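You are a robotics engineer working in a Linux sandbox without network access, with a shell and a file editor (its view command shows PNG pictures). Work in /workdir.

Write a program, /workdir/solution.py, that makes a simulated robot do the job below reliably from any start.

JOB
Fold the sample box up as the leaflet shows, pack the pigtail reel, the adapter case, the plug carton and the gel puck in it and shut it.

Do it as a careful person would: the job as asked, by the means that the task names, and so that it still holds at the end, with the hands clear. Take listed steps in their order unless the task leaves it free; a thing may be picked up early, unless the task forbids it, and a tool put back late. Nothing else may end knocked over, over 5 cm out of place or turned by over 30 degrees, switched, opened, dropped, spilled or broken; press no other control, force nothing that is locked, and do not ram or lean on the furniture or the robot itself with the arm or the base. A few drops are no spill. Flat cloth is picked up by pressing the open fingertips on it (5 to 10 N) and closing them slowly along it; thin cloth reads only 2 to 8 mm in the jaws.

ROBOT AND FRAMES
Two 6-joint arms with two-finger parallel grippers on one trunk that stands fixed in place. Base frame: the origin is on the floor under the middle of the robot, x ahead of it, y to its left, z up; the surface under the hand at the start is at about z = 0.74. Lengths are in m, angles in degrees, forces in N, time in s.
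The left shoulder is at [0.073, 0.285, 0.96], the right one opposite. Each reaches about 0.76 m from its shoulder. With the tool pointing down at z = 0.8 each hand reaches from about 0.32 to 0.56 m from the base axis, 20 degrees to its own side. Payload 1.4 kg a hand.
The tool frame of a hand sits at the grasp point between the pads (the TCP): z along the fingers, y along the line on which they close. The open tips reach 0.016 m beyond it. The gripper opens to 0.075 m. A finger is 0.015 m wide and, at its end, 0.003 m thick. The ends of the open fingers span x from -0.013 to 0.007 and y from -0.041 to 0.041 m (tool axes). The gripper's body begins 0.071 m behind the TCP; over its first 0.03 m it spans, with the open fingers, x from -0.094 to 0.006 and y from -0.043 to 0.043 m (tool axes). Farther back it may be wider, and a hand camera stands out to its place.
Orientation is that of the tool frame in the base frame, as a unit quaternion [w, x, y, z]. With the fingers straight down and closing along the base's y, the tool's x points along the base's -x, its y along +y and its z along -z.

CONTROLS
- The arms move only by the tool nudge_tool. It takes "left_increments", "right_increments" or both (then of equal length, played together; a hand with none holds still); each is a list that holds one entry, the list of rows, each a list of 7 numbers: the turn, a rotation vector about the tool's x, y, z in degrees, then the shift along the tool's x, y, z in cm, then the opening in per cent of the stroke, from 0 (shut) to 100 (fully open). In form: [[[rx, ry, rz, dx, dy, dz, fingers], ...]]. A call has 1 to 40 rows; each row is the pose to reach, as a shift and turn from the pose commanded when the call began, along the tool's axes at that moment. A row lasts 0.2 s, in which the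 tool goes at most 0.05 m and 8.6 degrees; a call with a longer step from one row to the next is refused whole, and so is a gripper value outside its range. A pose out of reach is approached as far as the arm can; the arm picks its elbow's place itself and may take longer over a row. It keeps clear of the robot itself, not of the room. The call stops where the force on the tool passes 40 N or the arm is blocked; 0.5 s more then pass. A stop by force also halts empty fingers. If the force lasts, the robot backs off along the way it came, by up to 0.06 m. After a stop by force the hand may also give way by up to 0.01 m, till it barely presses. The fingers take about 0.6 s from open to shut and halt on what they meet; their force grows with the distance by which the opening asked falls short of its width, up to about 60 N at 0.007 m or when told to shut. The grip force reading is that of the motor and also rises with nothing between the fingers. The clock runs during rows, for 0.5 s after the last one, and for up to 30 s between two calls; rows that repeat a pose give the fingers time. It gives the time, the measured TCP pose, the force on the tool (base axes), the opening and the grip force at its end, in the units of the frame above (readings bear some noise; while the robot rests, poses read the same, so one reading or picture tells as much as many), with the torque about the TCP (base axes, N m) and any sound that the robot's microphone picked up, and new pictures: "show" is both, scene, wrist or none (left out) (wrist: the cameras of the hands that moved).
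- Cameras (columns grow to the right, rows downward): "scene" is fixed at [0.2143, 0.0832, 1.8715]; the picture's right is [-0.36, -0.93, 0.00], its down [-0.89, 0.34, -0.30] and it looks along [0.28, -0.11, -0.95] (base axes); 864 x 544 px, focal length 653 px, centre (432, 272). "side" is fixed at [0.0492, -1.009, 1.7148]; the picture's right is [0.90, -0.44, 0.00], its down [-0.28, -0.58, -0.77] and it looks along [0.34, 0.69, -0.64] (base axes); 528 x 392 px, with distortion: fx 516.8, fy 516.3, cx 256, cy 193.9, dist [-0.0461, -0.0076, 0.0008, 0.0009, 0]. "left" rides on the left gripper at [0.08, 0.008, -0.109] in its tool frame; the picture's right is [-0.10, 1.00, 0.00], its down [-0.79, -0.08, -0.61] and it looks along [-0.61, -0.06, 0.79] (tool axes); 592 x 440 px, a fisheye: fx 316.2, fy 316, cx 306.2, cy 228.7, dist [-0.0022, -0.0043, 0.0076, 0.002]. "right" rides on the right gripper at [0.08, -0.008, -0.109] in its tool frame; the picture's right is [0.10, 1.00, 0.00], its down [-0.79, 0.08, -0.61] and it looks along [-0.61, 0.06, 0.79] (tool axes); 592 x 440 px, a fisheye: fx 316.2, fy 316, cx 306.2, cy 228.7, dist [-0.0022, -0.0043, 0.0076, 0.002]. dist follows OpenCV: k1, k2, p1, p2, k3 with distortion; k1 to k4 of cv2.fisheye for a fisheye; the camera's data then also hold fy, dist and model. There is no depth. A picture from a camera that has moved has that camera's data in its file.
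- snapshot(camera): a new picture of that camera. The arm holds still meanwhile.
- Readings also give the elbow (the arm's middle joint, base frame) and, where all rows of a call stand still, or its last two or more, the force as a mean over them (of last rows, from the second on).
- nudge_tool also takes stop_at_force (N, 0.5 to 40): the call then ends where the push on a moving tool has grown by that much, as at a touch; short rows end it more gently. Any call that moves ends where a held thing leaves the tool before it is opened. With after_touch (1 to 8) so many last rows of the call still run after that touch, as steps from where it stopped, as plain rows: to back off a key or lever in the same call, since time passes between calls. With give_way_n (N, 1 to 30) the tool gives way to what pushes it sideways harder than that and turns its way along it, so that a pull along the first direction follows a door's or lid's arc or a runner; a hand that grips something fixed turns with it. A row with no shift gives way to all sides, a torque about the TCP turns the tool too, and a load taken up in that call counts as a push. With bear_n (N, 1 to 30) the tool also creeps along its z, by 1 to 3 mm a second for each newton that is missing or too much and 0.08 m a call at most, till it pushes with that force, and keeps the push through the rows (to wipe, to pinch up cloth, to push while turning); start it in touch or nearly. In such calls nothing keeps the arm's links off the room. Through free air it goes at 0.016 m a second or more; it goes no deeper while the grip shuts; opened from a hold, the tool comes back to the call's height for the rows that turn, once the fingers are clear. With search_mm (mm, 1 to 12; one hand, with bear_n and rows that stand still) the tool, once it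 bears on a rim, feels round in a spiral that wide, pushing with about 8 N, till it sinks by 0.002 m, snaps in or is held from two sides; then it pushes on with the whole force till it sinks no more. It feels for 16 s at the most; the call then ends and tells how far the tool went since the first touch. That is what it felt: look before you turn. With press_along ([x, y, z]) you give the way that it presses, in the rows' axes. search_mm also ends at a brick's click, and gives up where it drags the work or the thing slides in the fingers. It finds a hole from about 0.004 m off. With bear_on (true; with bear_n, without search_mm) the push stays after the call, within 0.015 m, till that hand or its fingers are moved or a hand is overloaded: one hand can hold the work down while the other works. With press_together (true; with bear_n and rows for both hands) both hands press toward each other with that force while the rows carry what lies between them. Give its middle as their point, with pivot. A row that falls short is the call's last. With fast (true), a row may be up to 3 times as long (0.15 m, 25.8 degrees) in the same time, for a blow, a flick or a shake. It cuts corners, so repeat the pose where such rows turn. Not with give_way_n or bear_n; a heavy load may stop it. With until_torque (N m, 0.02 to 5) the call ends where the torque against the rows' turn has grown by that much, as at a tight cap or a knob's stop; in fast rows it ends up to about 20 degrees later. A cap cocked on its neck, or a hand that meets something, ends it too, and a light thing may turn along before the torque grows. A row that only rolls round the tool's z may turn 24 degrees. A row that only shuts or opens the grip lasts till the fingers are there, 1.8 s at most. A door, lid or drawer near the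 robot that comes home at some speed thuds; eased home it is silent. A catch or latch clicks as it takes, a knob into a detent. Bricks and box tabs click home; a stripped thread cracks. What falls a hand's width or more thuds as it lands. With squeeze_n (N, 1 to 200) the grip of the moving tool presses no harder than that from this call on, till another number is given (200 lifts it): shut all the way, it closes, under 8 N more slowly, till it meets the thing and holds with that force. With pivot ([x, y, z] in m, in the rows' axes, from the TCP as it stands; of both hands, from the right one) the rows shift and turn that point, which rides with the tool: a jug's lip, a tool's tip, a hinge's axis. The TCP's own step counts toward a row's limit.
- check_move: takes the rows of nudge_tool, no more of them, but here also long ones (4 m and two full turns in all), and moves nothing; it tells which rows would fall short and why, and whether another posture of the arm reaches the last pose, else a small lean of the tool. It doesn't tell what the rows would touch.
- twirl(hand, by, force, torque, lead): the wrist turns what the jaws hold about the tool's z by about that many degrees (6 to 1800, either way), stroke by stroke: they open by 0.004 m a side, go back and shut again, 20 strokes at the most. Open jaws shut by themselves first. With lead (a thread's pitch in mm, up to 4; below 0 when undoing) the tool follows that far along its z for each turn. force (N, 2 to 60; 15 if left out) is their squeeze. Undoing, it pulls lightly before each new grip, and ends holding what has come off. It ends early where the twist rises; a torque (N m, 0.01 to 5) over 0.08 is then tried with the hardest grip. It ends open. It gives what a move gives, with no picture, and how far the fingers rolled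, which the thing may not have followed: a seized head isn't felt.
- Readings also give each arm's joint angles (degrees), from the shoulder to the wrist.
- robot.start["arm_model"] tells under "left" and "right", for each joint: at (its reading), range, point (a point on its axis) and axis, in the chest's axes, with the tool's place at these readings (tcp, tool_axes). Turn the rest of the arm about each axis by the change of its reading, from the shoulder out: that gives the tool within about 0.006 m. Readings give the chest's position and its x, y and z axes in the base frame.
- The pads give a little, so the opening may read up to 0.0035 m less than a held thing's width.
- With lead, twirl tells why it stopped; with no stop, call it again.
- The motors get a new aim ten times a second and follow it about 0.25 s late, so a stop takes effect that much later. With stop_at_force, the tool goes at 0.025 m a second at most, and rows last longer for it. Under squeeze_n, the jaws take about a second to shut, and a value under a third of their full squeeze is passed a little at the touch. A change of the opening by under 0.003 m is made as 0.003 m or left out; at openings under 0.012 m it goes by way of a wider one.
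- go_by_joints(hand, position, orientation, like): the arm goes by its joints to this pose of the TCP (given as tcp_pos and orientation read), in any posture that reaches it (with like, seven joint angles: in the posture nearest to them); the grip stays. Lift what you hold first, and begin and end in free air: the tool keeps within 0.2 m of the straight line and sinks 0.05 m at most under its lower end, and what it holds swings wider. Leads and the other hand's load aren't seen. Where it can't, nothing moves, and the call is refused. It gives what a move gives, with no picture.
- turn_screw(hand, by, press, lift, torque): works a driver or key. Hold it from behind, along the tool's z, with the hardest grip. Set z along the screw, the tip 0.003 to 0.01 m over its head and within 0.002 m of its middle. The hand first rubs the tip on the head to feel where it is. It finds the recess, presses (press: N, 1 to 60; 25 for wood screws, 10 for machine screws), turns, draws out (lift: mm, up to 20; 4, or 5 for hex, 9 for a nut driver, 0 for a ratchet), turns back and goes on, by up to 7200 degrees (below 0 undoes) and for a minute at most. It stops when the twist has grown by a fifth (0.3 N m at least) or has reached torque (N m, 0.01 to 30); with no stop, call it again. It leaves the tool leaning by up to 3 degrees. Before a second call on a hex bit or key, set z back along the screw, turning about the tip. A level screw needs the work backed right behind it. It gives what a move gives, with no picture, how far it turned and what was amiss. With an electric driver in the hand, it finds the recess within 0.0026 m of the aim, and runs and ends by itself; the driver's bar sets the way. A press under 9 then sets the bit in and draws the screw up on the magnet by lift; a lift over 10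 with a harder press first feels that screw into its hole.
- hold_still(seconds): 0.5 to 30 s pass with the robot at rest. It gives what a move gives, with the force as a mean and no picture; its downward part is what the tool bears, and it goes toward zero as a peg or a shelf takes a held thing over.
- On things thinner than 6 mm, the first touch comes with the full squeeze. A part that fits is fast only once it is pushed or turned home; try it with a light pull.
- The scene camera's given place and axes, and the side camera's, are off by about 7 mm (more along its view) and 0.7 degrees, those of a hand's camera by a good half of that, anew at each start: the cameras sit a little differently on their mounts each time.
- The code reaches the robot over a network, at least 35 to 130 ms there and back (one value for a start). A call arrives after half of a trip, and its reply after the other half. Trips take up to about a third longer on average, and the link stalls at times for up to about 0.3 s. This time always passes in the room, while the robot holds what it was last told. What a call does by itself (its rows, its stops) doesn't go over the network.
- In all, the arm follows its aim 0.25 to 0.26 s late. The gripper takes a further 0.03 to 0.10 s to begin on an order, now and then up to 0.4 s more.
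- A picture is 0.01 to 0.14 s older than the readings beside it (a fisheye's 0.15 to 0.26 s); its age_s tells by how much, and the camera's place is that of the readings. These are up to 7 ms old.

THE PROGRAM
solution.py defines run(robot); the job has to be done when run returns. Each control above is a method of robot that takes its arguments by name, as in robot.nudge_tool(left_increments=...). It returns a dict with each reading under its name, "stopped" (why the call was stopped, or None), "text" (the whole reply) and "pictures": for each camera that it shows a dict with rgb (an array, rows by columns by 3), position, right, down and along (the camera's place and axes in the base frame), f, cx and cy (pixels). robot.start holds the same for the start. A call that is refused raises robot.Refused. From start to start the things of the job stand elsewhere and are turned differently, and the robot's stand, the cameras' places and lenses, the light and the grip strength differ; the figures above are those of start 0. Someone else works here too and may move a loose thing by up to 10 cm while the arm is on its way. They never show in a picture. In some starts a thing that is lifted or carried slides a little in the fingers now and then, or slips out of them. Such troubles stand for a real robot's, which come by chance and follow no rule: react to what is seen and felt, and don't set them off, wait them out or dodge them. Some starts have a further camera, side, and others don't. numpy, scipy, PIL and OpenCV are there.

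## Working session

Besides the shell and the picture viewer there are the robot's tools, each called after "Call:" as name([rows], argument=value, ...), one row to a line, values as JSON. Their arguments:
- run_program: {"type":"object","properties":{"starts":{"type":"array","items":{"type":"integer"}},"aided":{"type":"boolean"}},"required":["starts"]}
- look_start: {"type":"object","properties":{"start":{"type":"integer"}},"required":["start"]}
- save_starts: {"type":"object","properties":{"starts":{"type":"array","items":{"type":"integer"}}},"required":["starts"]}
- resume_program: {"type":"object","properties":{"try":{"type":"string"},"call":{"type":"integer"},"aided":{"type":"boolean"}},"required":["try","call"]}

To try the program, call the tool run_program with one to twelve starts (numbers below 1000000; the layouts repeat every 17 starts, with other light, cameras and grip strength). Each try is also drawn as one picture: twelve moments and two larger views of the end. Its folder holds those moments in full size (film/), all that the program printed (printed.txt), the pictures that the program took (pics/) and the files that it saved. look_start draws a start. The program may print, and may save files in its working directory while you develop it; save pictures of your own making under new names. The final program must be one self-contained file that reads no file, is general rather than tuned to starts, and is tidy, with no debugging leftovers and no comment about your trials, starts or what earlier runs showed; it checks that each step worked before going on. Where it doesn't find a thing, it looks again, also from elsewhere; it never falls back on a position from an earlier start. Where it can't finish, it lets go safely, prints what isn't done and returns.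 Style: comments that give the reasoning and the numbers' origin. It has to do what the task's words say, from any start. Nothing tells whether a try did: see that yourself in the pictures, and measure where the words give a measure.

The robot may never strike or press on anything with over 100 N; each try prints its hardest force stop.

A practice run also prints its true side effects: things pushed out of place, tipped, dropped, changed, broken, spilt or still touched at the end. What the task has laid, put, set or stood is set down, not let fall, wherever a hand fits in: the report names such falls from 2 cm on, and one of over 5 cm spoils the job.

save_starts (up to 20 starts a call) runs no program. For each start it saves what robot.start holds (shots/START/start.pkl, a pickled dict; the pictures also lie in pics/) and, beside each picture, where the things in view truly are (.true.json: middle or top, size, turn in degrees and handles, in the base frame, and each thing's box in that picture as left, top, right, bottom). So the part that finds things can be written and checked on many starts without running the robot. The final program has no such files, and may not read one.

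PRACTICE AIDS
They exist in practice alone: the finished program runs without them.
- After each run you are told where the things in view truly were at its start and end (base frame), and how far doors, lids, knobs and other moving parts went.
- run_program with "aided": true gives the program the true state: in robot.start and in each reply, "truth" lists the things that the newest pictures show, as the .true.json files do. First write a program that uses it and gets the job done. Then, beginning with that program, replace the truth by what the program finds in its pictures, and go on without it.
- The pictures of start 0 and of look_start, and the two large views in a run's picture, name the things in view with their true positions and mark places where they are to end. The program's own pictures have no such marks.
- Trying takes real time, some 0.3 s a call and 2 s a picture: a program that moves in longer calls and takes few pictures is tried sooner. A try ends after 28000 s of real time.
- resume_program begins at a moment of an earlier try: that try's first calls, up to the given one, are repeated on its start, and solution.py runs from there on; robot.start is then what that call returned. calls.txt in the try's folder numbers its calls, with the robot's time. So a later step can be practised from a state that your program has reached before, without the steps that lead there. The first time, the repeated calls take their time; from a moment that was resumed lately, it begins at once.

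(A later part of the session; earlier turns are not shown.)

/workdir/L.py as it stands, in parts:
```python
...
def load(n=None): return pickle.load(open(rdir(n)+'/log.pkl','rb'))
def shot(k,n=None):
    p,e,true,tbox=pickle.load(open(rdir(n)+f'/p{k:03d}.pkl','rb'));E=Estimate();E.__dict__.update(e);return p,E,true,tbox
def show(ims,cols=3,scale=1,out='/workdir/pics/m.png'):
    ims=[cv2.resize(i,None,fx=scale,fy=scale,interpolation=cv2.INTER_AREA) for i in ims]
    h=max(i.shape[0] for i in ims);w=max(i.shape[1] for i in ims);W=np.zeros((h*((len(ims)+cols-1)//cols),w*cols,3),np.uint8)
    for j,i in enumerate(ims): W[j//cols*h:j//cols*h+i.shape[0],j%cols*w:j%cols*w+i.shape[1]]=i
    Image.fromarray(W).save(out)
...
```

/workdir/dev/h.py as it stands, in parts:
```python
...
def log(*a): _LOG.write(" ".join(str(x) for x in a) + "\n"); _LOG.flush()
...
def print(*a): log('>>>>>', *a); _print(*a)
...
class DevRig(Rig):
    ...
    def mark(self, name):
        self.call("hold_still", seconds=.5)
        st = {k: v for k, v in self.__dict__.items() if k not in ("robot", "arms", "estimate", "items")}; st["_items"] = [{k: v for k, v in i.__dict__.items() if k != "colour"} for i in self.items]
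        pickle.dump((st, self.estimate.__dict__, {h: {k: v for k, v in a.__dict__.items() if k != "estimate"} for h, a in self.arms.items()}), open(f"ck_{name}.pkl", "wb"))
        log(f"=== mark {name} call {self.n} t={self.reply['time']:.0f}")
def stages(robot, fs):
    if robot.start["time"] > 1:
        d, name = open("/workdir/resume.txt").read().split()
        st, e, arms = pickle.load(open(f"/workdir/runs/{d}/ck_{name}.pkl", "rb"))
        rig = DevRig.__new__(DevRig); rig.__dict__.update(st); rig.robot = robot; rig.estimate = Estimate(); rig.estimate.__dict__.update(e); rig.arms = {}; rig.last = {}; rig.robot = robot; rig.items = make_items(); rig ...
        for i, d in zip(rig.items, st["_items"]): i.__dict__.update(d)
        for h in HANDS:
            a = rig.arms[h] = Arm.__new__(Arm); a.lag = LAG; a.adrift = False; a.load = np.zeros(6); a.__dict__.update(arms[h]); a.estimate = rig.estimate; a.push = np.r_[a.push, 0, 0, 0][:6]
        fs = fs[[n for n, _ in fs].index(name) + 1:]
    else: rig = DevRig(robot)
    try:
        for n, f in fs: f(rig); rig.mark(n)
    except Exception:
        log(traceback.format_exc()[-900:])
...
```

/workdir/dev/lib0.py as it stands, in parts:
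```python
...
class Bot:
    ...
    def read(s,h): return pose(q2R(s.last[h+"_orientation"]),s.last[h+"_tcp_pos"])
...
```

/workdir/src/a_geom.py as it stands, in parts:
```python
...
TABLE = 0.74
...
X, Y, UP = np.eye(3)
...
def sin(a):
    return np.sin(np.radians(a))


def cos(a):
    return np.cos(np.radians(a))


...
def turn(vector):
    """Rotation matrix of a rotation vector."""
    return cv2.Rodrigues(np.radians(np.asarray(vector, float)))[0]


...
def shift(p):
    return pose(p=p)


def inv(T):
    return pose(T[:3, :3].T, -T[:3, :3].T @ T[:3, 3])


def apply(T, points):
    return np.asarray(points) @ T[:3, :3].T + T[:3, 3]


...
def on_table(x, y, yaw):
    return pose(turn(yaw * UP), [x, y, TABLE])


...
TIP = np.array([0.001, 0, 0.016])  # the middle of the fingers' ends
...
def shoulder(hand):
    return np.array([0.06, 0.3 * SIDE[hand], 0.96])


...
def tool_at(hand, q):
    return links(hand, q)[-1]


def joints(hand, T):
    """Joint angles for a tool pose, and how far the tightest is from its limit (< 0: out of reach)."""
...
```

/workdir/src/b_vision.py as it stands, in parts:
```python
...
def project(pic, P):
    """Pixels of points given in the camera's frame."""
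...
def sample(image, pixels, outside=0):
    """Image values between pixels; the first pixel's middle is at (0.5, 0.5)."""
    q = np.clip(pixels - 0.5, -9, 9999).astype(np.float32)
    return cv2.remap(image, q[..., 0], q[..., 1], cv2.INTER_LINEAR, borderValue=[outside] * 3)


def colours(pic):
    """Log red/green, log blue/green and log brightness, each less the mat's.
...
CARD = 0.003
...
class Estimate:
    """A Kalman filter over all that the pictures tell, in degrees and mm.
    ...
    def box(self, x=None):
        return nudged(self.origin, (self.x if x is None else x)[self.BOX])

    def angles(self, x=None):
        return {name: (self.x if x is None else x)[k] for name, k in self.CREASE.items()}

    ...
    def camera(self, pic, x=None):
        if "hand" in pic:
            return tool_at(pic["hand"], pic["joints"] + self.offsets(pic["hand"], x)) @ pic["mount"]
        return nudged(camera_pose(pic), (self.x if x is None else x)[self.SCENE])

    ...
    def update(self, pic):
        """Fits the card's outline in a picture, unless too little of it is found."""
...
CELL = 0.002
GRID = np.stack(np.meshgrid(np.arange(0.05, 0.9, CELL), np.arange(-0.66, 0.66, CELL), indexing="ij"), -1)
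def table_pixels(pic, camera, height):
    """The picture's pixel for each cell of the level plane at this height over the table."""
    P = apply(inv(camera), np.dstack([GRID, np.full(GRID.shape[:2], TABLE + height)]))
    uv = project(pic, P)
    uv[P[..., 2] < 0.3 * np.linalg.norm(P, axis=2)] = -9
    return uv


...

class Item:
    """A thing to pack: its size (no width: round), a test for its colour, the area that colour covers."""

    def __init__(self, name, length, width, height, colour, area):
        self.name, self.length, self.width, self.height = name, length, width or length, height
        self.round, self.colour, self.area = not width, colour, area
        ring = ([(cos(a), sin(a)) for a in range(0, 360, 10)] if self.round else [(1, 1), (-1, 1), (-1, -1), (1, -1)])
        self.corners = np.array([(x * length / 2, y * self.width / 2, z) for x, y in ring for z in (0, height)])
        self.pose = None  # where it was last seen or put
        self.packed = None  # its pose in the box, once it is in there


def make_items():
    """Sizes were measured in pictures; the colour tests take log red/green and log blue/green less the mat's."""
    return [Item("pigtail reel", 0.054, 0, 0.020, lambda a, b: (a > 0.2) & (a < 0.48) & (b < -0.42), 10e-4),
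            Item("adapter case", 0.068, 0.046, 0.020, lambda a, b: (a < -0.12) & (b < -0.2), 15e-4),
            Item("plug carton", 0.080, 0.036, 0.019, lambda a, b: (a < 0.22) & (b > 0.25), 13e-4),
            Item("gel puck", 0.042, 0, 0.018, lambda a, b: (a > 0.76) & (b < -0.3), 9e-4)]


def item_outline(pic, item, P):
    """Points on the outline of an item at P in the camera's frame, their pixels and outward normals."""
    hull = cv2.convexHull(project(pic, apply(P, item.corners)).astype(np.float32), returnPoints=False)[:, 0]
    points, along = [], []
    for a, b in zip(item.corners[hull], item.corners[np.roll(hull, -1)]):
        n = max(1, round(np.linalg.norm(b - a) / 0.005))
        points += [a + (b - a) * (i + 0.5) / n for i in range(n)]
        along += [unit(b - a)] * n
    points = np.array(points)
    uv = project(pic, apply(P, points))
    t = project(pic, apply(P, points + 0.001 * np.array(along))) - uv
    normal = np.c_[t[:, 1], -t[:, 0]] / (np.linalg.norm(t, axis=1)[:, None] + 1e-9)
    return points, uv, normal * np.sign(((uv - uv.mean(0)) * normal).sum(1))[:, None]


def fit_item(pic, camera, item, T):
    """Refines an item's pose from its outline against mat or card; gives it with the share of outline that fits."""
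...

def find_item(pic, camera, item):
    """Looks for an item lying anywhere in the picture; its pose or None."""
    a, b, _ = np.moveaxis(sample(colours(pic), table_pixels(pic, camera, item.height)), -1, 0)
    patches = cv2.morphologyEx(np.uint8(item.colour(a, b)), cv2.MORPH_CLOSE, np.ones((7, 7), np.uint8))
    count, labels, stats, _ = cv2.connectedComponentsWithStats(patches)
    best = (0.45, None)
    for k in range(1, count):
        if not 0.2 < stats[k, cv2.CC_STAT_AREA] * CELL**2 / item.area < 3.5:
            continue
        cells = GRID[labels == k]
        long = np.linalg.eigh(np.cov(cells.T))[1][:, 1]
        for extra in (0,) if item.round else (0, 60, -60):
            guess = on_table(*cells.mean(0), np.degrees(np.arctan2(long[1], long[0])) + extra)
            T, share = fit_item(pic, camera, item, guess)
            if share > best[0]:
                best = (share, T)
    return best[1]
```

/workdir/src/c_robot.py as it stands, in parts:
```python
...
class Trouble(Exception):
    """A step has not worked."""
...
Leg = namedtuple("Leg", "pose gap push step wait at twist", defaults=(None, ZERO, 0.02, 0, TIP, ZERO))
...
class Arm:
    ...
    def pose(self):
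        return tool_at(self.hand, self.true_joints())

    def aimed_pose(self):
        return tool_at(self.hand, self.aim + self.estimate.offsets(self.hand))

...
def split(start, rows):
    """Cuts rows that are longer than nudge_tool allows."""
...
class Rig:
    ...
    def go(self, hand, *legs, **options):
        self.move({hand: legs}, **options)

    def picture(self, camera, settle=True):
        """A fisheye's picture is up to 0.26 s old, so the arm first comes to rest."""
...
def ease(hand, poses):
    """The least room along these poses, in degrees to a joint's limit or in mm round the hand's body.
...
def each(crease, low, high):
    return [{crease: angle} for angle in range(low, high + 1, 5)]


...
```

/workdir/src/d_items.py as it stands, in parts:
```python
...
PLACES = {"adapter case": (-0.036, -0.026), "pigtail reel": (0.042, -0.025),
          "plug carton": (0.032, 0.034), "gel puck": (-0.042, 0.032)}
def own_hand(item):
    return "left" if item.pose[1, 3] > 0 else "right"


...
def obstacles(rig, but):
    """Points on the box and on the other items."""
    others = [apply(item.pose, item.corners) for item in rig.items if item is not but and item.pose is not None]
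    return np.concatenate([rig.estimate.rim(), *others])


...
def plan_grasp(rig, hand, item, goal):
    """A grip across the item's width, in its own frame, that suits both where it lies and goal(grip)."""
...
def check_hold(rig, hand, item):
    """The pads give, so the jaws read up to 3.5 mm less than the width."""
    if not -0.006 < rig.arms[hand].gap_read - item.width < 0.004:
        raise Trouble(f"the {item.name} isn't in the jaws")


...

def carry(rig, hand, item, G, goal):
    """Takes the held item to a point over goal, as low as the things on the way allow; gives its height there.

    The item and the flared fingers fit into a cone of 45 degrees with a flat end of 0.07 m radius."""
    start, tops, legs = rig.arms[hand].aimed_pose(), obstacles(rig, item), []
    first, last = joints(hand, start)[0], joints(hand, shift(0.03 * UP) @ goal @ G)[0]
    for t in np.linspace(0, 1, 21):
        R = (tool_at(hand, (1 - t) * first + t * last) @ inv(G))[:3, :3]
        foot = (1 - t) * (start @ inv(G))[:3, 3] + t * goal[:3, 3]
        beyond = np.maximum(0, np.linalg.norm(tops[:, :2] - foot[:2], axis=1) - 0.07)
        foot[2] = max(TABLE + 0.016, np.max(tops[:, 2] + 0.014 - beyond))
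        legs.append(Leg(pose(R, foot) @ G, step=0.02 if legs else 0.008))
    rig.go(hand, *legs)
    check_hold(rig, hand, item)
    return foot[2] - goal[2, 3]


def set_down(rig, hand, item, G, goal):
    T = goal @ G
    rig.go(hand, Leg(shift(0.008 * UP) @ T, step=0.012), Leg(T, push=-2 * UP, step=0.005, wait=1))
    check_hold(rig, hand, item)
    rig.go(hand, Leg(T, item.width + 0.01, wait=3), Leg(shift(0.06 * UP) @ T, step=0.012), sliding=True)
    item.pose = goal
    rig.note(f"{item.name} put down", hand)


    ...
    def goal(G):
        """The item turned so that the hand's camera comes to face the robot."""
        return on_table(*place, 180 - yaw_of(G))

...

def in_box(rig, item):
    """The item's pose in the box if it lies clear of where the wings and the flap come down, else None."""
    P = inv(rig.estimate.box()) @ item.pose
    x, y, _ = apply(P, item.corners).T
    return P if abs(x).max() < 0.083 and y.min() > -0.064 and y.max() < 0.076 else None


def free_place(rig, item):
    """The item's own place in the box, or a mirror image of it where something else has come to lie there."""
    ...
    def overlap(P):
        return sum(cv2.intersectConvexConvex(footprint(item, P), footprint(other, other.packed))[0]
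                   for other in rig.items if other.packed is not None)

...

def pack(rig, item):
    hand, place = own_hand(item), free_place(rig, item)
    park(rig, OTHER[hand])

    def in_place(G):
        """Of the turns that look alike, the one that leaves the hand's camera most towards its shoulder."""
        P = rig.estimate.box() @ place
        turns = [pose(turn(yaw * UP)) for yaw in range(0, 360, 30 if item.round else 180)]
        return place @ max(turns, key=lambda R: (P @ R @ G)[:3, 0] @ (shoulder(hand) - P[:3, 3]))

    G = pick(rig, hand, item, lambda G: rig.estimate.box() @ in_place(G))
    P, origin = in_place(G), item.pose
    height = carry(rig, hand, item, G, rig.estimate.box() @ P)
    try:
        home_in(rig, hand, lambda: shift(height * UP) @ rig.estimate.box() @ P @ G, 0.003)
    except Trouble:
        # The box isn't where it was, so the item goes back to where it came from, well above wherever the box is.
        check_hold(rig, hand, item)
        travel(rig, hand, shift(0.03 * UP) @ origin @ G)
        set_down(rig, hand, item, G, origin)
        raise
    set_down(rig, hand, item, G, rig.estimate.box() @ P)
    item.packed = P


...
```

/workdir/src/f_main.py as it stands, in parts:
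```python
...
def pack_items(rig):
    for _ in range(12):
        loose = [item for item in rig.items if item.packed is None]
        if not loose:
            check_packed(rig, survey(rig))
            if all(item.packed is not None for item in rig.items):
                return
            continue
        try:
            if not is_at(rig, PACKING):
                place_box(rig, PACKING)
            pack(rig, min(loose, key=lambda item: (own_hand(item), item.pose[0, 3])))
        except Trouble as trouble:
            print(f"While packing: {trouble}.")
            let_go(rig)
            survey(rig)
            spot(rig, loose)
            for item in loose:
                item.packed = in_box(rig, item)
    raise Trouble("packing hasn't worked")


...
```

```bash
cd /workdir && cat > t25.py <<'E'
exec(open('L.py').read())
class R: pass
for run in ('081_start13','081_start16'):
  st,e,arms=pickle.load(open(f'runs/{run}/ck_edges_in.pkl','rb'))
  rig=R(); rig.estimate=Estimate(); rig.estimate.__dict__.update(e); rig.items=make_items()
  for i,d in zip(rig.items,st['_items']): i.__dict__.update(d)
  print({k:round(v) for k,v in rig.estimate.angles().items() if k in('back','lid','flap')})
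  for item in rig.items:
    hand=own_hand(item); place=free_place(rig,item)
    def in_place(G):
        P = rig.estimate.box() @ place
        turns = [pose(turn(yaw * UP)) for yaw in range(0, 360, 30 if item.round else 180)]
        return place @ max(turns, key=lambda R: (P @ R @ G)[:3, 0] @ (shoulder(hand) - P[:3, 3]))
    G=plan_grasp(rig,hand,item,lambda G: rig.estimate.box()@in_place(G)); goal=rig.estimate.box()@in_place(G)
    start=item.pose@G; tops=obstacles(rig,item)
    first, last = joints(hand, start)[0], joints(hand, shift(0.03 * UP) @ goal @ G)[0]
    for bow in (0,.04,.08):
        zs=[];Ts=[]
        for t in np.linspace(0,1,21):
            Rr = (tool_at(hand, (1 - t) * first + t * last) @ inv(G))[:3, :3]
            foot = (1 - t) * (start @ inv(G))[:3, 3] + t * goal[:3, 3]-bow*sin(180*t)*X
            beyond = np.maximum(0, np.linalg.norm(tops[:, :2] - foot[:2], axis=1) - 0.07)
            foot[2] = max(TABLE + 0.016, np.max(tops[:, 2] + 0.014 - beyond)); zs.append(foot[2]-TABLE); Ts.append(pose(Rr,foot)@G)
        print(item.name[:5],hand[0],bow,round(ease(hand,Ts)),np.int32(np.array(zs)*1000))
E
python3 t25.py
```

```text
{'back': 30, 'lid': 0, 'flap': 58}
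pigta l 0 24 [33 33 33 33 17 16 16 16 16 26 44 60 62 62 62 62 62 62 62 62 62]
pigta l 0.04 24 [33 33 33 19 16 16 16 16 16 16 18 32 47 60 62 62 62 62 62 62 62]
pigta l 0.08 6 [33 33 22 16 16 16 16 16 16 16 16 16 17 35 53 62 62 62 62 62 62]
adapt r 0 22 [31 31 26 16 16 16 31 48 62 72 81 90 94 92 81 65 60 60 57 62 62]
adapt r 0.04 22 [31 25 16 16 16 16 16 17 26 34 42 51 60 60 60 60 60 60 62 62 62]
adapt r 0.08 15 [31 19 16 16 16 16 16 16 16 16 16 23 46 60 60 60 62 62 62 62 62]
plug  l 0 20 [33 33 32 21 16 16 16 16 20 42 61 62 62 62 62 62 62 62 51 56 60]
plug  l 0.04 20 [33 33 33 33 23 16 16 16 24 47 62 62 62 62 62 62 62 62 60 54 60]
plug  l 0.08 20 [33 33 33 33 33 16 16 16 16 34 51 61 62 62 62 62 62 62 62 58 60]
gel p r 0 30 [ 33  33  32  24  44  63  80 100 119 130 130 130 130 130 119 106  86  63  58  60  60]
gel p r 0.04 35 [ 33  33  33  33  31  47  64  79  93 104 111 117 117 114 107  99  82  61  59  58  60]
gel p r 0.08 35 [33 33 33 33 27 31 43 53 61 67 72 79 87 92 91 85 72 60 59 58 60]
{'back': 33, 'lid': -2, 'flap': 61}
pigta l 0 24 [32 32 31 21 16 16 16 16 16 27 46 61 62 62 62 62 62 62 62 62 62]
pigta l 0.04 24 [32 30 20 16 16 16 16 16 16 16 20 33 48 60 62 62 62 62 62 62 62]
pigta l 0.08 4 [32 24 16 16 16 16 16 16 16 16 16 16 18 35 54 62 62 62 62 62 62]
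adapt r 0 24 [32 19 16 16 23 39 55 68 78 86 93 99 99 93 80 63 60 58 58 62 62]
adapt r 0.04 24 [32 18 16 16 16 17 27 35 42 48 55 61 63 61 60 60 60 60 62 62 62]
adapt r 0.08 24 [32 16 16 16 16 16 16 16 16 16 19 39 60 60 60 62 62 62 62 62 62]
plug  l 0 20 [16 18 16 16 16 16 16 16 17 39 60 62 62 62 62 62 62 61 49 56 60]
plug  l 0.04 20 [16 24 24 21 16 16 16 16 23 46 62 62 62 62 62 62 62 62 58 54 60]
plug  l 0.08 20 [16 24 25 25 25 16 16 16 17 36 54 62 62 62 62 62 62 62 62 57 60]
gel p r 0 37 [ 28  28  29  29  29  29  29  52  73  93 111 124 130 128 122 112  97  74  59  59  60]
gel p r 0.04 37 [ 28  28  30  30  30  30  29  29  46  61  75  85  96 105 106 102  90  70  59  59  60]
gel p r 0.08 37 [28 28 30 30 30 30 30 16 16 26 37 47 59 72 80 82 76 63 59 59 60]
```

```bash
cd /workdir && python3 - <<'E'
p='src/d_items.py'; s=open(p).read()
a=s.index("def carry("); b=s.index("def set_down")
s=s[:a]+'''def carry(rig, hand, item, G, goal):
    """Takes the held item to a point over goal and gives its height there.

    It goes as low as the things on the way allow, round the raised lid rather than over it. The item
    and the flared fingers fit into a cone of 45 degrees with a flat end of 0.07 m radius."""
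    def place(t, bow):
        R = (tool_at(hand, (1 - t) * first + t * last) @ inv(G))[:3, :3]
        foot = (1 - t) * (start @ inv(G))[:3, 3] + t * goal[:3, 3] - bow * sin(180 * t) * X
        beyond = np.maximum(0, np.linalg.norm(tops[:, :2] - foot[:2], axis=1) - 0.07)
        return pose(R, [*foot[:2], max(TABLE + 0.016, np.max(tops[:, 2] + 0.014 - beyond))])

    def merit(way):
        """Of ways that are as high, the first and straightest one wins."""
        return min(6, round(ease(hand, [P @ G for P in way]))) - round(100 * max(P[2, 3] for P in way))

    start, tops = rig.arms[hand].aimed_pose(), obstacles(rig, item)
    first, last = joints(hand, start)[0], joints(hand, shift(0.03 * UP) @ goal @ G)[0]
    way = max(([place(t, bow) for t in np.linspace(0, 1, 21)] for bow in (0, 0.04, 0.08, 0.12)), key=merit)
    rig.go(hand, Leg(way[0] @ G, step=0.008), *[Leg(P @ G) for P in way[1:]])
    check_hold(rig, hand, item)
    return way[-1][2, 3] - goal[2, 3]


'''+s[b:]
a=s.index("def in_box("); b=s.index("def pack(")
s=s[:a]+'''def overlap(rig, item, P, scale=1.0):
    """The area (mm2) that the item, at P in the box, shares with the packed ones, all grown by a scale."""
    def footprint(thing, P):
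        return cv2.convexHull(np.float32(1000 * apply(P, thing.corners * scale)[:, :2]))

    return sum(cv2.intersectConvexConvex(footprint(item, P), footprint(other, other.packed))[0]
               for other in rig.items if other is not item and other.packed is not None)


def in_box(rig, item):
    """The item's pose in the box if it lies on no other and clear of where the wings and the flap come down."""
    P = inv(rig.estimate.box()) @ item.pose
    x, y, _ = apply(P, item.corners).T
    clear = abs(x).max() < 0.083 and y.min() > -0.064 and y.max() < 0.076
    return P if clear and overlap(rig, item, P) < 150 else None


def free_place(rig, item):
    """The item's own place in the box, or a mirror image of it where something else has come to lie there."""
    x, y = PLACES[item.name]
    places = [shift([a * x, b * y, CARD]) for a, b in ((1, 1), (-1, 1), (1, -1), (-1, -1))]
    return min(places, key=lambda P: overlap(rig, item, P, 1.15))


'''+s[b:]
open(p,'w').write(s)
p='src/f_main.py'; s=open(p).read()
s=s.replace("pack(rig, min(loose, key=lambda item: (own_hand(item), item.pose[0, 3])))","pack(rig, loose[0])")
open(p,'w').write(s)
E
grep -h "seen True\|seen False" runs/081_*/log.txt runs/080_*/log.txt | cut -c1-100 | awk '{print $2,$3,$5,$7}' | sort | uniq -c; grep "=== mark" runs/081_start15/log.txt | tail -4
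```

```text
      8 adapter case True True:
      8 gel puck True True:
      8 pigtail reel True True:
      8 plug carton True True:
=== mark back_up call 471 t=674
=== mark edges_in call 548 t=800
=== mark pack_items call 644 t=950
=== mark lid_shut call 721 t=1045
```

```bash
cd /workdir && grep -c "def overlap" src/d_items.py && grep -n "pack(rig, loose" src/f_main.py && cat > dev/g4.py <<'E'
DROPS = {"pigtail reel": [0.78], "adapter case": [0.85], "plug carton": [0.7], "gel puck": [0.9]}
_go = DevRig.go
def go(self, hand, *legs, **o):
    fr = traceback.extract_stack()[-2].name
    if fr == "carry":
        import inspect
        item = inspect.currentframe().f_back.f_locals["item"]
        log("carry heights", item.name, [int(1000 * (apply(l.pose, TIP)[2] - TABLE)) for l in legs])
        if DROPS[item.name]:
            k = int(20 * DROPS[item.name].pop(0))
            _go(self, hand, *legs[:k], legs[k]._replace(gap=item.width + .008), legs[k + 1], sliding=True)
            self.picture("scene"); log("DROPPED", self.true.get(item.name))
            raise Trouble("test drop")
    _go(self, hand, *legs, **o)
DevRig.go = go
STAGES = STAGES[:10]
E
./mk g4; echo "081_start15 edges_in" > resume.txt
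```

```text
1
97:            pack(rig, loose[0])
```

Call:
resume_program(try="081_start15", call=548, aided=true)

```text
start 15: the program ran to its end; ended at 1075 s after 245 calls; force stops 0; side effects: wb reel was dropped, not set down; pigtail reel was let fall 6 cm into its place; picture: runs/082_start15/film.png
truly, at the start (base frame, m): sample box middle [0.439, -0.009, 0.741], turned -107.0 degrees; pigtail reel middle [0.535, 0.178, 0.75], turned 21.0 degrees; sample box inside top [0.441, -0.009, 0.743], turned -107.0 degrees; adapter case middle [0.479, -0.255, 0.75], turned -163.0 degrees; plug carton middle [0.419, 0.188, 0.749], turned -15.0 degrees; gel puck middle [0.347, -0.304, 0.749], turned 100.0 degrees; sample box right front ear middle [0.309, -0.089, 0.741], turned to -0.0 degrees (shut 90.0, open 0.0); sample box right side middle [0.406, -0.118, 0.741], turned to 0.0 degrees (shut 90.0, open 0.0); sample box front wall middle [0.344, 0.019, 0.741], turned to -0.0 degrees (shut 90.0, open 0.0); sample box wall top middle [0.319, 0.027, 0.741], turned to -0.0 degrees (shut 90.0, open 0.0); sample box inner wall middle [0.295, 0.034, 0.741], turned to 0.0 degrees (shut 90.0, open 0.0); sample box right back ear middle [0.501, -0.146, 0.741], turned to 0.0 degrees (shut 90.0, open 0.0); sample box back wall middle [0.534, -0.037, 0.741], turned to -0.0 degrees (shut 90.0, open 0.0); sample box left front ear middle [0.374, 0.129, 0.741], turned to -0.0 degrees (shut 90.0, open 0.0); sample box left side middle [0.472, 0.1, 0.741], turned to 0.0 degrees (shut 90.0, open 0.0); sample box right lid wing middle [0.597, -0.165, 0.741], turned to 0.0 degrees (shut 90.0, open 0.0)
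truly, at the end (base frame, m): sample box middle [0.401, 0.024, 0.741], turned -127.0 degrees; pigtail reel middle [0.339, 0.182, 0.75], turned 51.0 degrees; sample box inside top [0.403, 0.023, 0.743], turned -127.0 degrees; adapter case middle [0.444, -0.419, 0.75], turned -179.0 degrees; plug carton middle [0.348, 0.432, 0.749], turned 0.0 degrees; gel puck middle [0.356, -0.423, 0.749], turned 125.0 degrees; sample box right lid wing middle [0.486, -0.151, 0.813], turned to 86.8 degrees (shut 90.0, open 0.0); sample box left front ear middle [0.382, 0.119, 0.765], turned to 89.6 degrees (shut 90.0, open 0.0); sample box wall top middle [0.343, 0.069, 0.787], turned to 80.7 degrees (shut 90.0, open 0.0); sample box front wall middle [0.34, 0.071, 0.764], turned to 89.4 degrees (shut 90.0, open 0.0); sample box inner wall middle [0.346, 0.067, 0.765], turned to 98.3 degrees (shut 90.0, open 0.0); sample box left side middle [0.457, 0.097, 0.764], turned to 88.8 degrees (shut 90.0, open 0.0); sample box right back ear middle [0.422, -0.075, 0.764], turned to 82.0 degrees (shut 90.0, open 0.0); sample box right side middle [0.345, -0.049, 0.764], turned to 88.7 degrees (shut 90.0, open 0.0); sample box right front ear middle [0.305, 0.019, 0.765], turned to 89.6 degrees (shut 90.0, open 0.0); sample box lid flap middle [0.594, -0.124, 0.848], turned to 59.7 degrees (shut 90.0, open 0.0)
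truly, parts that move: sample box right front ear turns from 90 (shut) to 0 (open) degrees: -0 at the start, -13 to 141.6 on the way, 89.6 at the end; sample box right side turns from 90 (shut) to 0 (open) degrees: 0 at the start, 0 to 140.7 on the way, 88.7 at the end; sample box front wall turns from 90 (shut) to 0 (open) degrees: -0 at the start, -0 to 91.9 on the way, 89.4 at the end; sample box wall top turns from 90 (shut) to 0 (open) degrees: -0 at the start, -0.3 to 98.8 on the way, 80.7 at the end; sample box inner wall turns from 90 (shut) to 0 (open) degrees: 0 at the start, 0 to 110.4 on the way, 98.3 at the end; sample box right back ear turns from 90 (shut) to 0 (open) degrees: 0 at the start, -14.7 to 141.6 on the way, 82 at the end; sample box back wall turns from 90 (shut) to 0 (open) degrees: -0 at the start, -4.5 to 83.1 on the way, 28.9 at the end; sample box left front ear turns from 90 (shut) to 0 (open) degrees: -0 at the start, -24.3 to 141.8 on the way, 89.6 at the end
While packing: test drop.
While packing: the pigtail reel is no longer where it was.
While packing: the pigtail reel is no longer where it was.
While packing: the pigtail reel is no longer where it was.
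While packing: the pigtail reel is no longer where it was.
While packing: the pigtail reel is no longer where it was.
While packing: the pigtail reel is no longer where it was.
While packing: the pigtail reel is no longer where it was.
While packing: the pigtail reel is no longer where it was.
While packing: the pigtail reel is no longer where it was.
While packing: the pigtail reel is no longer where it was.
While packing: the pigtail reel is no longer where it was.
```

```bash
cd /workdir && d=$(ls -d runs/*|tail -1); echo $d; grep -v "look \|near " $d/log.txt | sed -E 's/box [0-9. -]+ y-?[0-9]+ t0 e\[[^]]*\]-?[0-9]+//' | cut -c1-190 | head -60
```

```text
runs/082_start15
carry heights pigtail reel [37, 37, 37, 37, 32, 20, 20, 20, 20, 32, 54, 67, 67, 67, 67, 67, 67, 67, 67, 67, 67]
DROPPED {'name': 'pigtail reel', 'centre': [0.339, 0.182, 0.75], 'size': [0.054, 0.054, 0.02], 'yaw': 51.0, 'tilt': 180, 'foot_top_z': [0.74, 0.76]}
>>>>> While packing: test drop.
[580] survey: 368/2 215/0 177/0  front=89/88 top=81/80 inner=98/99 back=29/26 lid=-1/3 flap=60/60 S+=89/88 E+-=90/88 E++=82/83 W+=87/86 S-=89/89 E--=90/88 E-+=82/83 W-=87/88
>>>>> While packing: the pigtail reel is no longer where it was.
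[600] survey: 367/1 215/1 178/1  top=81/79 lid=-1/1
>>>>> While packing: the pigtail reel is no longer where it was.
[620] survey: 370/2 216/0 183/1  
>>>>> While packing: the pigtail reel is no longer where it was.
[640] survey: 367/2 215/0 186/0  
>>>>> While packing: the pigtail reel is no longer where it was.
[660] survey: 368/1 220/1 183/3  
>>>>> While packing: the pigtail reel is no longer where it was.
[680] survey: 369/2 211/0 182/0  
>>>>> While packing: the pigtail reel is no longer where it was.
[695] survey: 370/1 217/0 187/1  
>>>>> While packing: the pigtail reel is no longer where it was.
[715] survey: 369/1 219/0 186/0  
>>>>> While packing: the pigtail reel is no longer where it was.
[735] survey: 369/2 219/0 184/0  
>>>>> While packing: the pigtail reel is no longer where it was.
[755] survey: 366/2 217/0 183/1  
>>>>> While packing: the pigtail reel is no longer where it was.
[770] survey: 369/1 212/0 184/2  
>>>>> While packing: the pigtail reel is no longer where it was.
[790] survey: 366/2 216/0 181/2  back=29/29
Traceback (most recent call last):
  File "solution.py", line 2265, in stages
    for n, f in fs: f(rig); rig.mark(n)
                    ~^^^^^
  File "solution.py", line 2149, in pack_items
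    raise Trouble("packing hasn't worked")
<run_path>.Trouble: packing hasn't worked
```

```bash
cd /workdir && ls runs/082_start15/p*.pkl | sed 's/.*\/p//; s/.pkl//' | head -20 | tr '\n' ' '; cat > t26.py <<'E'
exec(open('L.py').read())
ks=[int(k) for k in sys.argv[3:]]; item=[i for i in make_items() if sys.argv[2] in i.name][0]; ims=[]
for k in ks:
    p,E,true,tb=shot(k,sys.argv[1]); T=find_item(p,E.camera(p),item); im=p['rgb'].copy()
    print(k,p.get('hand'),None if T is None else T[:3,3],true[item.name]['centre'],true[item.name]['tilt'])
    if T is not None:
        for u in item_outline(p,item,inv(E.camera(p))@T)[1]: cv2.circle(im,(int(u[0]),int(u[1])),1,(255,0,0),-1)
    ims.append(im)
show(ims,2,0.8)
E
python3 t26.py 082_start15 reel 577 579 586 589
```

```text
551 554 557 560 563 566 577 579 580 581 583 586 597 599 600 601 603 606 617 619 577 None None [0.339, 0.182, 0.75] 180
579 left [0.356 0.174 0.725] [0.339, 0.182, 0.75] 180
586 left None [0.339, 0.182, 0.75] 180Traceback (most recent call last):
  File "/workdir/t26.py", line 4, in <module>
    p,E,true,tb=shot(k,sys.argv[1]); T=find_item(p,E.camera(p),item); im=p['rgb'].copy()
                ~~~~^^^^^^^^^^^^^^^
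  File "<string>", line 8, in shot
FileNotFoundError: [Errno 2] No such file or directory: '/workdir/runs/082_start15/p589.pkl'
```

```bash
cd /workdir && python3 t26.py 082_start15 reel 577 579 586 551
```

```text
577 None None [0.339, 0.182, 0.75] 180
579 left [0.356 0.174 0.725] [0.339, 0.182, 0.75] 180
586 left None [0.339, 0.182, 0.75] 180
551 left [0.468 0.44  0.733] [0.455, 0.434, 0.75] 0
```

View /workdir/pics/m.png

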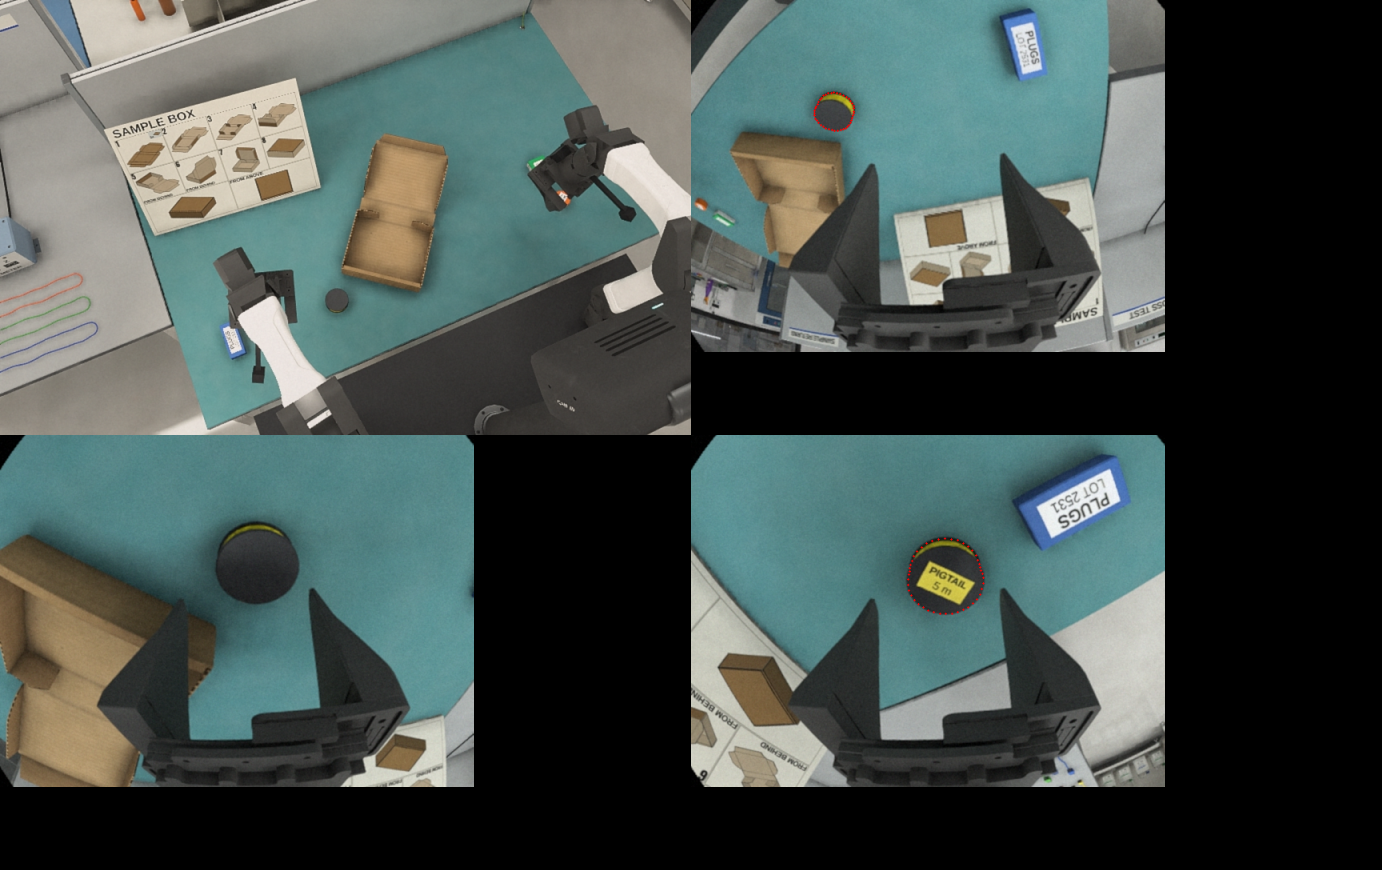

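```bash
cd /workdir && cat > t27.py <<'E'
exec(open('L.py').read())
import os,random
item=make_items()[0]; V=[]
fs=[f for f in glob.glob('runs/08[012]_*/p[0-9]*.pkl')+glob.glob('runs/077_*/p[0-9]*.pkl') if int(f[-7:-4])<45 or '082' in f]
for f in fs:
    p,E,true,tb=shot(int(f[-7:-4]),f.split('/')[1])
    if item.name not in true: continue
    T=find_item(p,E.camera(p),item)
    if T is None: continue
    ring=apply(T,[[.0235*cos(a),.0235*sin(a),.02] for a in range(0,360,15)]); uv=project(p,apply(inv(E.camera(p)),ring))
    c=np.median(sample(colours(p),uv[None])[0],0); V.append(c)
V=np.array(V); print(len(V)); print(np.percentile(V,[0,2,50,98,100],axis=0))
E
python3 t27.py
```

```text
140
[[ 0.    -0.098 -0.98 ]
 [ 0.14  -0.086 -0.92 ]
 [ 0.373 -0.012 -0.609]
 [ 0.391  0.027 -0.013]
 [ 0.399  0.031  0.026]]
```

```bash
cd /workdir && python3 - <<'E'
p='src/b_vision.py'; s=open(p).read()
a=s.index("class Item:"); b=s.index("def item_outline")
s=s[:a]+'''# Bounds on log red/green, log blue/green and log brightness, each less the mat's, as read off pictures.
YELLOW = (0.2, -9, -9), (0.48, -0.42, 9)
DARK = (0.25, -0.12, -9), (0.46, 0.12, -0.3)
GREEN = (-9, -9, -9), (-0.12, -0.2, 9)
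BLUE = (-9, 0.25, -9), (0.22, 9, 9)
ORANGE = (0.76, -9, -9), (9, -0.3, 9)


class Item:
    """A thing to pack: its size (no width: round), and the colours that it may show, with the area of each."""

    def __init__(self, name, length, width, height, *looks):
        self.name, self.length, self.width, self.height = name, length, width or length, height
        self.round, self.looks = not width, looks
        ring = ([(cos(a), sin(a)) for a in range(0, 360, 10)] if self.round else [(1, 1), (-1, 1), (-1, -1), (1, -1)])
        self.corners = np.array([(x * length / 2, y * self.width / 2, z) for x, y in ring for z in (0, height)])
        self.pose = None  # where it was last seen or put
        self.packed = None  # its pose in the box, once it is in there


def make_items():
    """In the order of packing, with sizes measured in pictures. Face down, the reel shows only its dark flange."""
    return [Item("pigtail reel", 0.054, 0, 0.020, (YELLOW, 10e-4), (DARK, 15e-4)),
            Item("adapter case", 0.068, 0.046, 0.020, (GREEN, 15e-4)),
            Item("plug carton", 0.080, 0.036, 0.019, (BLUE, 13e-4)),
            Item("gel puck", 0.042, 0, 0.018, (ORANGE, 9e-4))]


'''+s[b:]
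a=s.index("def find_item(")
s=s[:a]+'''def patches(pic, camera, height, colour, area):
    """The cells of each patch of a colour, on the level plane at this height, that has about this area."""
    seen = sample(colours(pic), table_pixels(pic, camera, height))
    mask = cv2.morphologyEx(cv2.inRange(seen, *colour), cv2.MORPH_CLOSE, np.ones((7, 7), np.uint8))
    count, labels, stats, _ = cv2.connectedComponentsWithStats(mask)
    return [GRID[labels == k] for k in range(1, count) if 0.2 < stats[k, cv2.CC_STAT_AREA] * CELL**2 / area < 3.5]


def find_item(pic, camera, item):
    """Looks for an item lying anywhere in the picture; its pose, or None where less than 45 % of its outline fits."""
    for look in item.looks:
        fits = []
        for cells in patches(pic, camera, item.height, *look):
            long = np.linalg.eigh(np.cov(cells.T))[1][:, 1]
            yaws = np.degrees(np.arctan2(long[1], long[0])) + np.array([0] if item.round else [0, 60, -60])
            fits += [fit_item(pic, camera, item, on_table(*cells.mean(0), yaw)) for yaw in yaws]
        T, share = max(fits, key=lambda fit: fit[1], default=(None, 0))
        if share > 0.45:
            return T
    return None
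'''
open(p,'w').write(s)
E
sed -i 's/if k != "colour"/if k not in ("colour", "looks")/; s/for i, d in zip(rig.items, st\["_items"\]): i.__dict__.update(d)/for i, d in zip(rig.items, st["_items"]): i.__dict__.update({k: d[k] for k in ("pose", "packed")})/' dev/h.py
cat > t28.py <<'E'
exec(open('L.py').read())
import os
items=make_items(); n=0; bad=0; t0=time.time()
fs=sorted(f for f in glob.glob('runs/08[012]_*/p[0-9]*.pkl'))
fs=[f for i,f in enumerate(fs) if int(f[-7:-4])<8 or '082' in f and int(f[-7:-4])<625 or i%14==0]
for f in fs:
    p,E,true,tb=shot(int(f[-7:-4]),f.split('/')[1])
    for item in items[:1]:
        if item.name not in true: continue
        T=find_item(p,E.camera(p),item); n+=T is not None
        e=None if T is None else np.linalg.norm(T[:2,3]-true[item.name]['centre'][:2])
        if e is not None and e>.035 or '082' in f and 570<int(f[-7:-4])<610: print(f,p.get('hand'),item.name,e if e is None else round(e,3), None if T is None else T[:3,3])
print(n,len(fs),time.time()-t0)
E
python3 t28.py
```

```text
runs/080_start5/p006.pkl right pigtail reel 0.062 [0.492 0.382 0.738]
runs/081_start13/p006.pkl right pigtail reel 0.044 [0.472 0.239 0.727]
runs/081_start16/p006.pkl right pigtail reel 0.059 [0.537 0.268 0.732]
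runs/082_start15/p577.pkl None pigtail reel 0.01 [0.349 0.181 0.74 ]
runs/082_start15/p579.pkl left pigtail reel 0.019 [0.356 0.174 0.725]
runs/082_start15/p580.pkl right pigtail reel 0.012 [0.347 0.173 0.739]
runs/082_start15/p581.pkl None pigtail reel 0.01 [0.349 0.181 0.74 ]
runs/082_start15/p583.pkl left pigtail reel 0.02 [0.356 0.172 0.727]
runs/082_start15/p586.pkl left pigtail reel 0.012 [0.351 0.182 0.734]
runs/082_start15/p597.pkl None pigtail reel 0.01 [0.349 0.181 0.74 ]
runs/082_start15/p599.pkl left pigtail reel 0.019 [0.357 0.174 0.725]
runs/082_start15/p600.pkl right pigtail reel 0.01 [0.348 0.176 0.738]
runs/082_start15/p601.pkl None pigtail reel 0.01 [0.349 0.181 0.74 ]
runs/082_start15/p603.pkl left pigtail reel 0.02 [0.356 0.171 0.726]
runs/082_start15/p606.pkl left pigtail reel 0.012 [0.351 0.181 0.734]
92 200 17.253215789794922
```

```bash
cd /workdir && ./mk g4; cat > dl <<'E'
#!/bin/bash
d=$(ls -d /workdir/runs/*|tail -1); echo $d; grep -v "look \|near \|carry heights" $d/log.txt | sed -E "s/box [0-9. -]+ y-?[0-9]+ t0 e\[[^]]*\]-?[0-9]+.*//; s/'size': [^]]*\], //; s/, 'foot.*//; s/ [lr] tip.*//" | cut -c1-150 | head -${1:-50}
E
chmod +x dl
```

```text
(no output)
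```

Call:
resume_program(try="081_start15", call=548, aided=true)

```text
start 15: the program ran to its end; ended at 1200 s after 276 calls; force stops 0; side effects: gel puck was let fall 4 cm into its place; picture: runs/083_start15/film.png
truly, at the start (base frame, m): sample box middle [0.439, -0.009, 0.741], turned -107.0 degrees; pigtail reel middle [0.535, 0.178, 0.75], turned 21.0 degrees; sample box inside top [0.441, -0.009, 0.743], turned -107.0 degrees; adapter case middle [0.479, -0.255, 0.75], turned -163.0 degrees; plug carton middle [0.419, 0.188, 0.749], turned -15.0 degrees; gel puck middle [0.347, -0.304, 0.749], turned 100.0 degrees; sample box right front ear middle [0.309, -0.089, 0.741], turned to -0.0 degrees (shut 90.0, open 0.0); sample box right side middle [0.406, -0.118, 0.741], turned to 0.0 degrees (shut 90.0, open 0.0); sample box front wall middle [0.344, 0.019, 0.741], turned to -0.0 degrees (shut 90.0, open 0.0); sample box wall top middle [0.319, 0.027, 0.741], turned to -0.0 degrees (shut 90.0, open 0.0); sample box inner wall middle [0.295, 0.034, 0.741], turned to 0.0 degrees (shut 90.0, open 0.0); sample box right back ear middle [0.501, -0.146, 0.741], turned to 0.0 degrees (shut 90.0, open 0.0); sample box back wall middle [0.534, -0.037, 0.741], turned to -0.0 degrees (shut 90.0, open 0.0); sample box left front ear middle [0.374, 0.129, 0.741], turned to -0.0 degrees (shut 90.0, open 0.0); sample box left side middle [0.472, 0.1, 0.741], turned to 0.0 degrees (shut 90.0, open 0.0); sample box right lid wing middle [0.597, -0.165, 0.741], turned to 0.0 degrees (shut 90.0, open 0.0)
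truly, at the end (base frame, m): sample box middle [0.396, 0.02, 0.741], turned -128.0 degrees; pigtail reel middle [0.348, 0.005, 0.753], turned 150.0 degrees; sample box inside top [0.398, 0.018, 0.743], turned -128.0 degrees; adapter case middle [0.396, 0.065, 0.753], turned -128.0 degrees; plug carton middle [0.404, -0.025, 0.752], turned -128.0 degrees; gel puck middle [0.401, -0.039, 0.771], turned -104.0 degrees; sample box right lid wing middle [0.48, -0.157, 0.813], turned to 86.7 degrees (shut 90.0, open 0.0); sample box wall top middle [0.338, 0.065, 0.787], turned to 81.6 degrees (shut 90.0, open 0.0); sample box front wall middle [0.336, 0.067, 0.764], turned to 89.4 degrees (shut 90.0, open 0.0); sample box right back ear middle [0.416, -0.08, 0.764], turned to 81.9 degrees (shut 90.0, open 0.0); sample box inner wall middle [0.341, 0.062, 0.765], turned to 97.4 degrees (shut 90.0, open 0.0); sample box left side middle [0.453, 0.092, 0.764], turned to 88.8 degrees (shut 90.0, open 0.0); sample box right side middle [0.34, -0.053, 0.764], turned to 88.7 degrees (shut 90.0, open 0.0); sample box lid flap middle [0.589, -0.13, 0.848], turned to 59.6 degrees (shut 90.0, open 0.0); sample box lid middle [0.538, -0.09, 0.796], turned to -1.1 degrees (shut 90.0, open 0.0); sample box back wall middle [0.472, -0.04, 0.752], turned to 28.8 degrees (shut 90.0, open 0.0)
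truly, parts that move: sample box right front ear turns from 90 (shut) to 0 (open) degrees: -0 at the start, -0 to 89.6 on the way, 89.6 at the end; sample box right side turns from 90 (shut) to 0 (open) degrees: 0 at the start, 0 to 88.7 on the way, 88.7 at the end; sample box front wall turns from 90 (shut) to 0 (open) degrees: -0 at the start, -0 to 89.5 on the way, 89.4 at the end; sample box wall top turns from 90 (shut) to 0 (open) degrees: -0 at the start, -0 to 82.1 on the way, 81.6 at the end; sample box inner wall turns from 90 (shut) to 0 (open) degrees: 0 at the start, 0 to 98.4 on the way, 97.4 at the end; sample box right back ear turns from 90 (shut) to 0 (open) degrees: 0 at the start, 0 to 82 on the way, 81.9 at the end; sample box back wall turns from 90 (shut) to 0 (open) degrees: -0 at the start, -0 to 28.9 on the way, 28.8 at the end; sample box left front ear turns from 90 (shut) to 0 (open) degrees: -0 at the start, -0 to 89.6 on the way, 89.6 at the end
While packing: test drop.
While packing: test drop.
While packing: test drop.
While packing: the box isn't as it was last seen.
While packing: test drop.
While packing: the gel puck is no longer where it was.
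While packing: the gel puck is no longer where it was.
While packing: the gel puck is no longer where it was.
While packing: the gel puck is no longer where it was.
```

```bash
cd /workdir && ./dl; grep "carry heights" $(ls -d runs/*|tail -1)/log.txt | cut -c14-
```

```text
/workdir/runs/083_start15
DROPPED {'name': 'pigtail reel', 'centre': [0.325, 0.192, 0.75], 'yaw': 59.0, 'tilt': 180
>>>>> While packing: test drop.
[577] survey: 370/2 212/0 191/2 
[596] pigtail reel put down: [0.354, 0.009, 0.753] 151.0 180 err [12. -3.]
[601] adapter case has moved: [0.444, -0.419, 0.75] -179.0 0 err [ 9. -1.]
DROPPED {'name': 'adapter case', 'centre': [0.406, -0.035, 0.753], 'yaw': -157.0, 'tilt': 0
>>>>> While packing: test drop.
[620] survey: 366/2 217/0 195/1 
[643] adapter case put down: [0.403, 0.065, 0.753] -126.0 0 err [11.  3.]
DROPPED {'name': 'plug carton', 'centre': [0.382, 0.153, 0.778], 'yaw': -58.0, 'tilt': 55
>>>>> While packing: test drop.
[668] survey: 318/2 154/0 140/1 
[694] plug carton put down: [0.377, 0.159, 0.749] -56.0 0 err [ 28. -22.]
>>>>> While packing: the box isn't as it was last seen.
[699] !! anchor [-0.7  1.6 -0.  -0.  -0.4 -0.4]: 
[700] !! anchor [-0.1  1.6  0.  -0.1  0.3  0.1]: 
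[705] survey: 413/3 222/3 204/0 
[705] !! anchor [-0.1  1.7 -0.  -0.   0.5  0.1]: 
[706] !! anchor [-0.1  1.7 -0.  -0.   0.5  0.1]: 
[710] !! anchor [-0.   1.7  0.  -0.1  0.6  0.2]: 
[723] pinched:
[727] !! anchor [ 0.1  1.6  0.  -0.1  0.6  0.2]: 
[747] plug carton put down: [0.404, -0.025, 0.752] -128.0 0 err [ 9. -2.]
[752] gel puck has moved: [0.356, -0.423, 0.749] 125.0 0 err [ 7. -4.]
DROPPED {'name': 'gel puck', 'centre': [0.401, -0.039, 0.771], 'yaw': -104.0, 'tilt': 0
>>>>> While packing: test drop.
[771] survey: 365/1 227/1 203/2 
>>>>> While packing: the gel puck is no longer where it was.
[784] survey: 366/0 220/0 203/1 
>>>>> While packing: the gel puck is no longer where it was.
[797] survey: 363/0 221/0 198/0 
>>>>> While packing: the gel puck is no longer where it was.
[810] survey: 366/0 220/0 205/0 
>>>>> While packing: the gel puck is no longer where it was.
[823] survey: 366/0 226/0 211/0 
Traceback (most recent call last):
  File "solution.py", line 2276, in stages
    for n, f in fs: f(rig); rig.mark(n)
                    ~^^^^^
  File "solution.py", line 2160, in pack_items
    raise Trouble("packing hasn't worked")
<run_path>.Trouble: packing hasn't worked

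 pigtail reel [37, 37, 37, 37, 32, 20, 20, 20, 20, 33, 55, 67, 67, 67, 67, 67, 67, 67, 67, 67, 67]
 pigtail reel [50, 57, 64, 65, 67, 67, 67, 67, 67, 67, 67, 67, 67, 67, 67, 67, 67, 67, 67, 67, 67]
 adapter case [43, 50, 50, 50, 49, 45, 26, 32, 36, 39, 44, 54, 66, 66, 66, 66, 66, 68, 68, 68, 68]
 adapter case [66, 66, 66, 66, 66, 66, 64, 60, 55, 56, 59, 63, 66, 68, 68, 68, 68, 68, 68, 68, 68]
 plug carton [20, 20, 20, 20, 20, 20, 20, 20, 24, 47, 66, 67, 67, 67, 67, 67, 67, 67, 64, 59, 65]
 plug carton [67, 67, 67, 67, 67, 67, 67, 67, 67, 67, 67, 67, 67, 67, 64, 59, 53, 58, 64, 65, 65]
 plug carton [67, 67, 67, 67, 67, 67, 67, 67, 67, 67, 67, 67, 67, 67, 67, 67, 62, 54, 62, 65, 65]
 gel puck [22, 22, 22, 22, 22, 22, 22, 22, 22, 22, 24, 36, 57, 66, 67, 67, 67, 67, 66, 65, 66]
```

```bash
cd /workdir && ls runs/083_start15/p*.pkl | sed 's/.*\/p//; s/.pkl//' | awk '$1>760 && $1<790' | tr '\n' ' '; python3 t26.py 083_start15 puck 768 775
```

```text
762 768 770 771 772 775 781 783 784 785 788 768 None [ 0.402 -0.044  0.74 ] [0.401, -0.039, 0.771] 0
775 right None [0.401, -0.039, 0.771] 0
```

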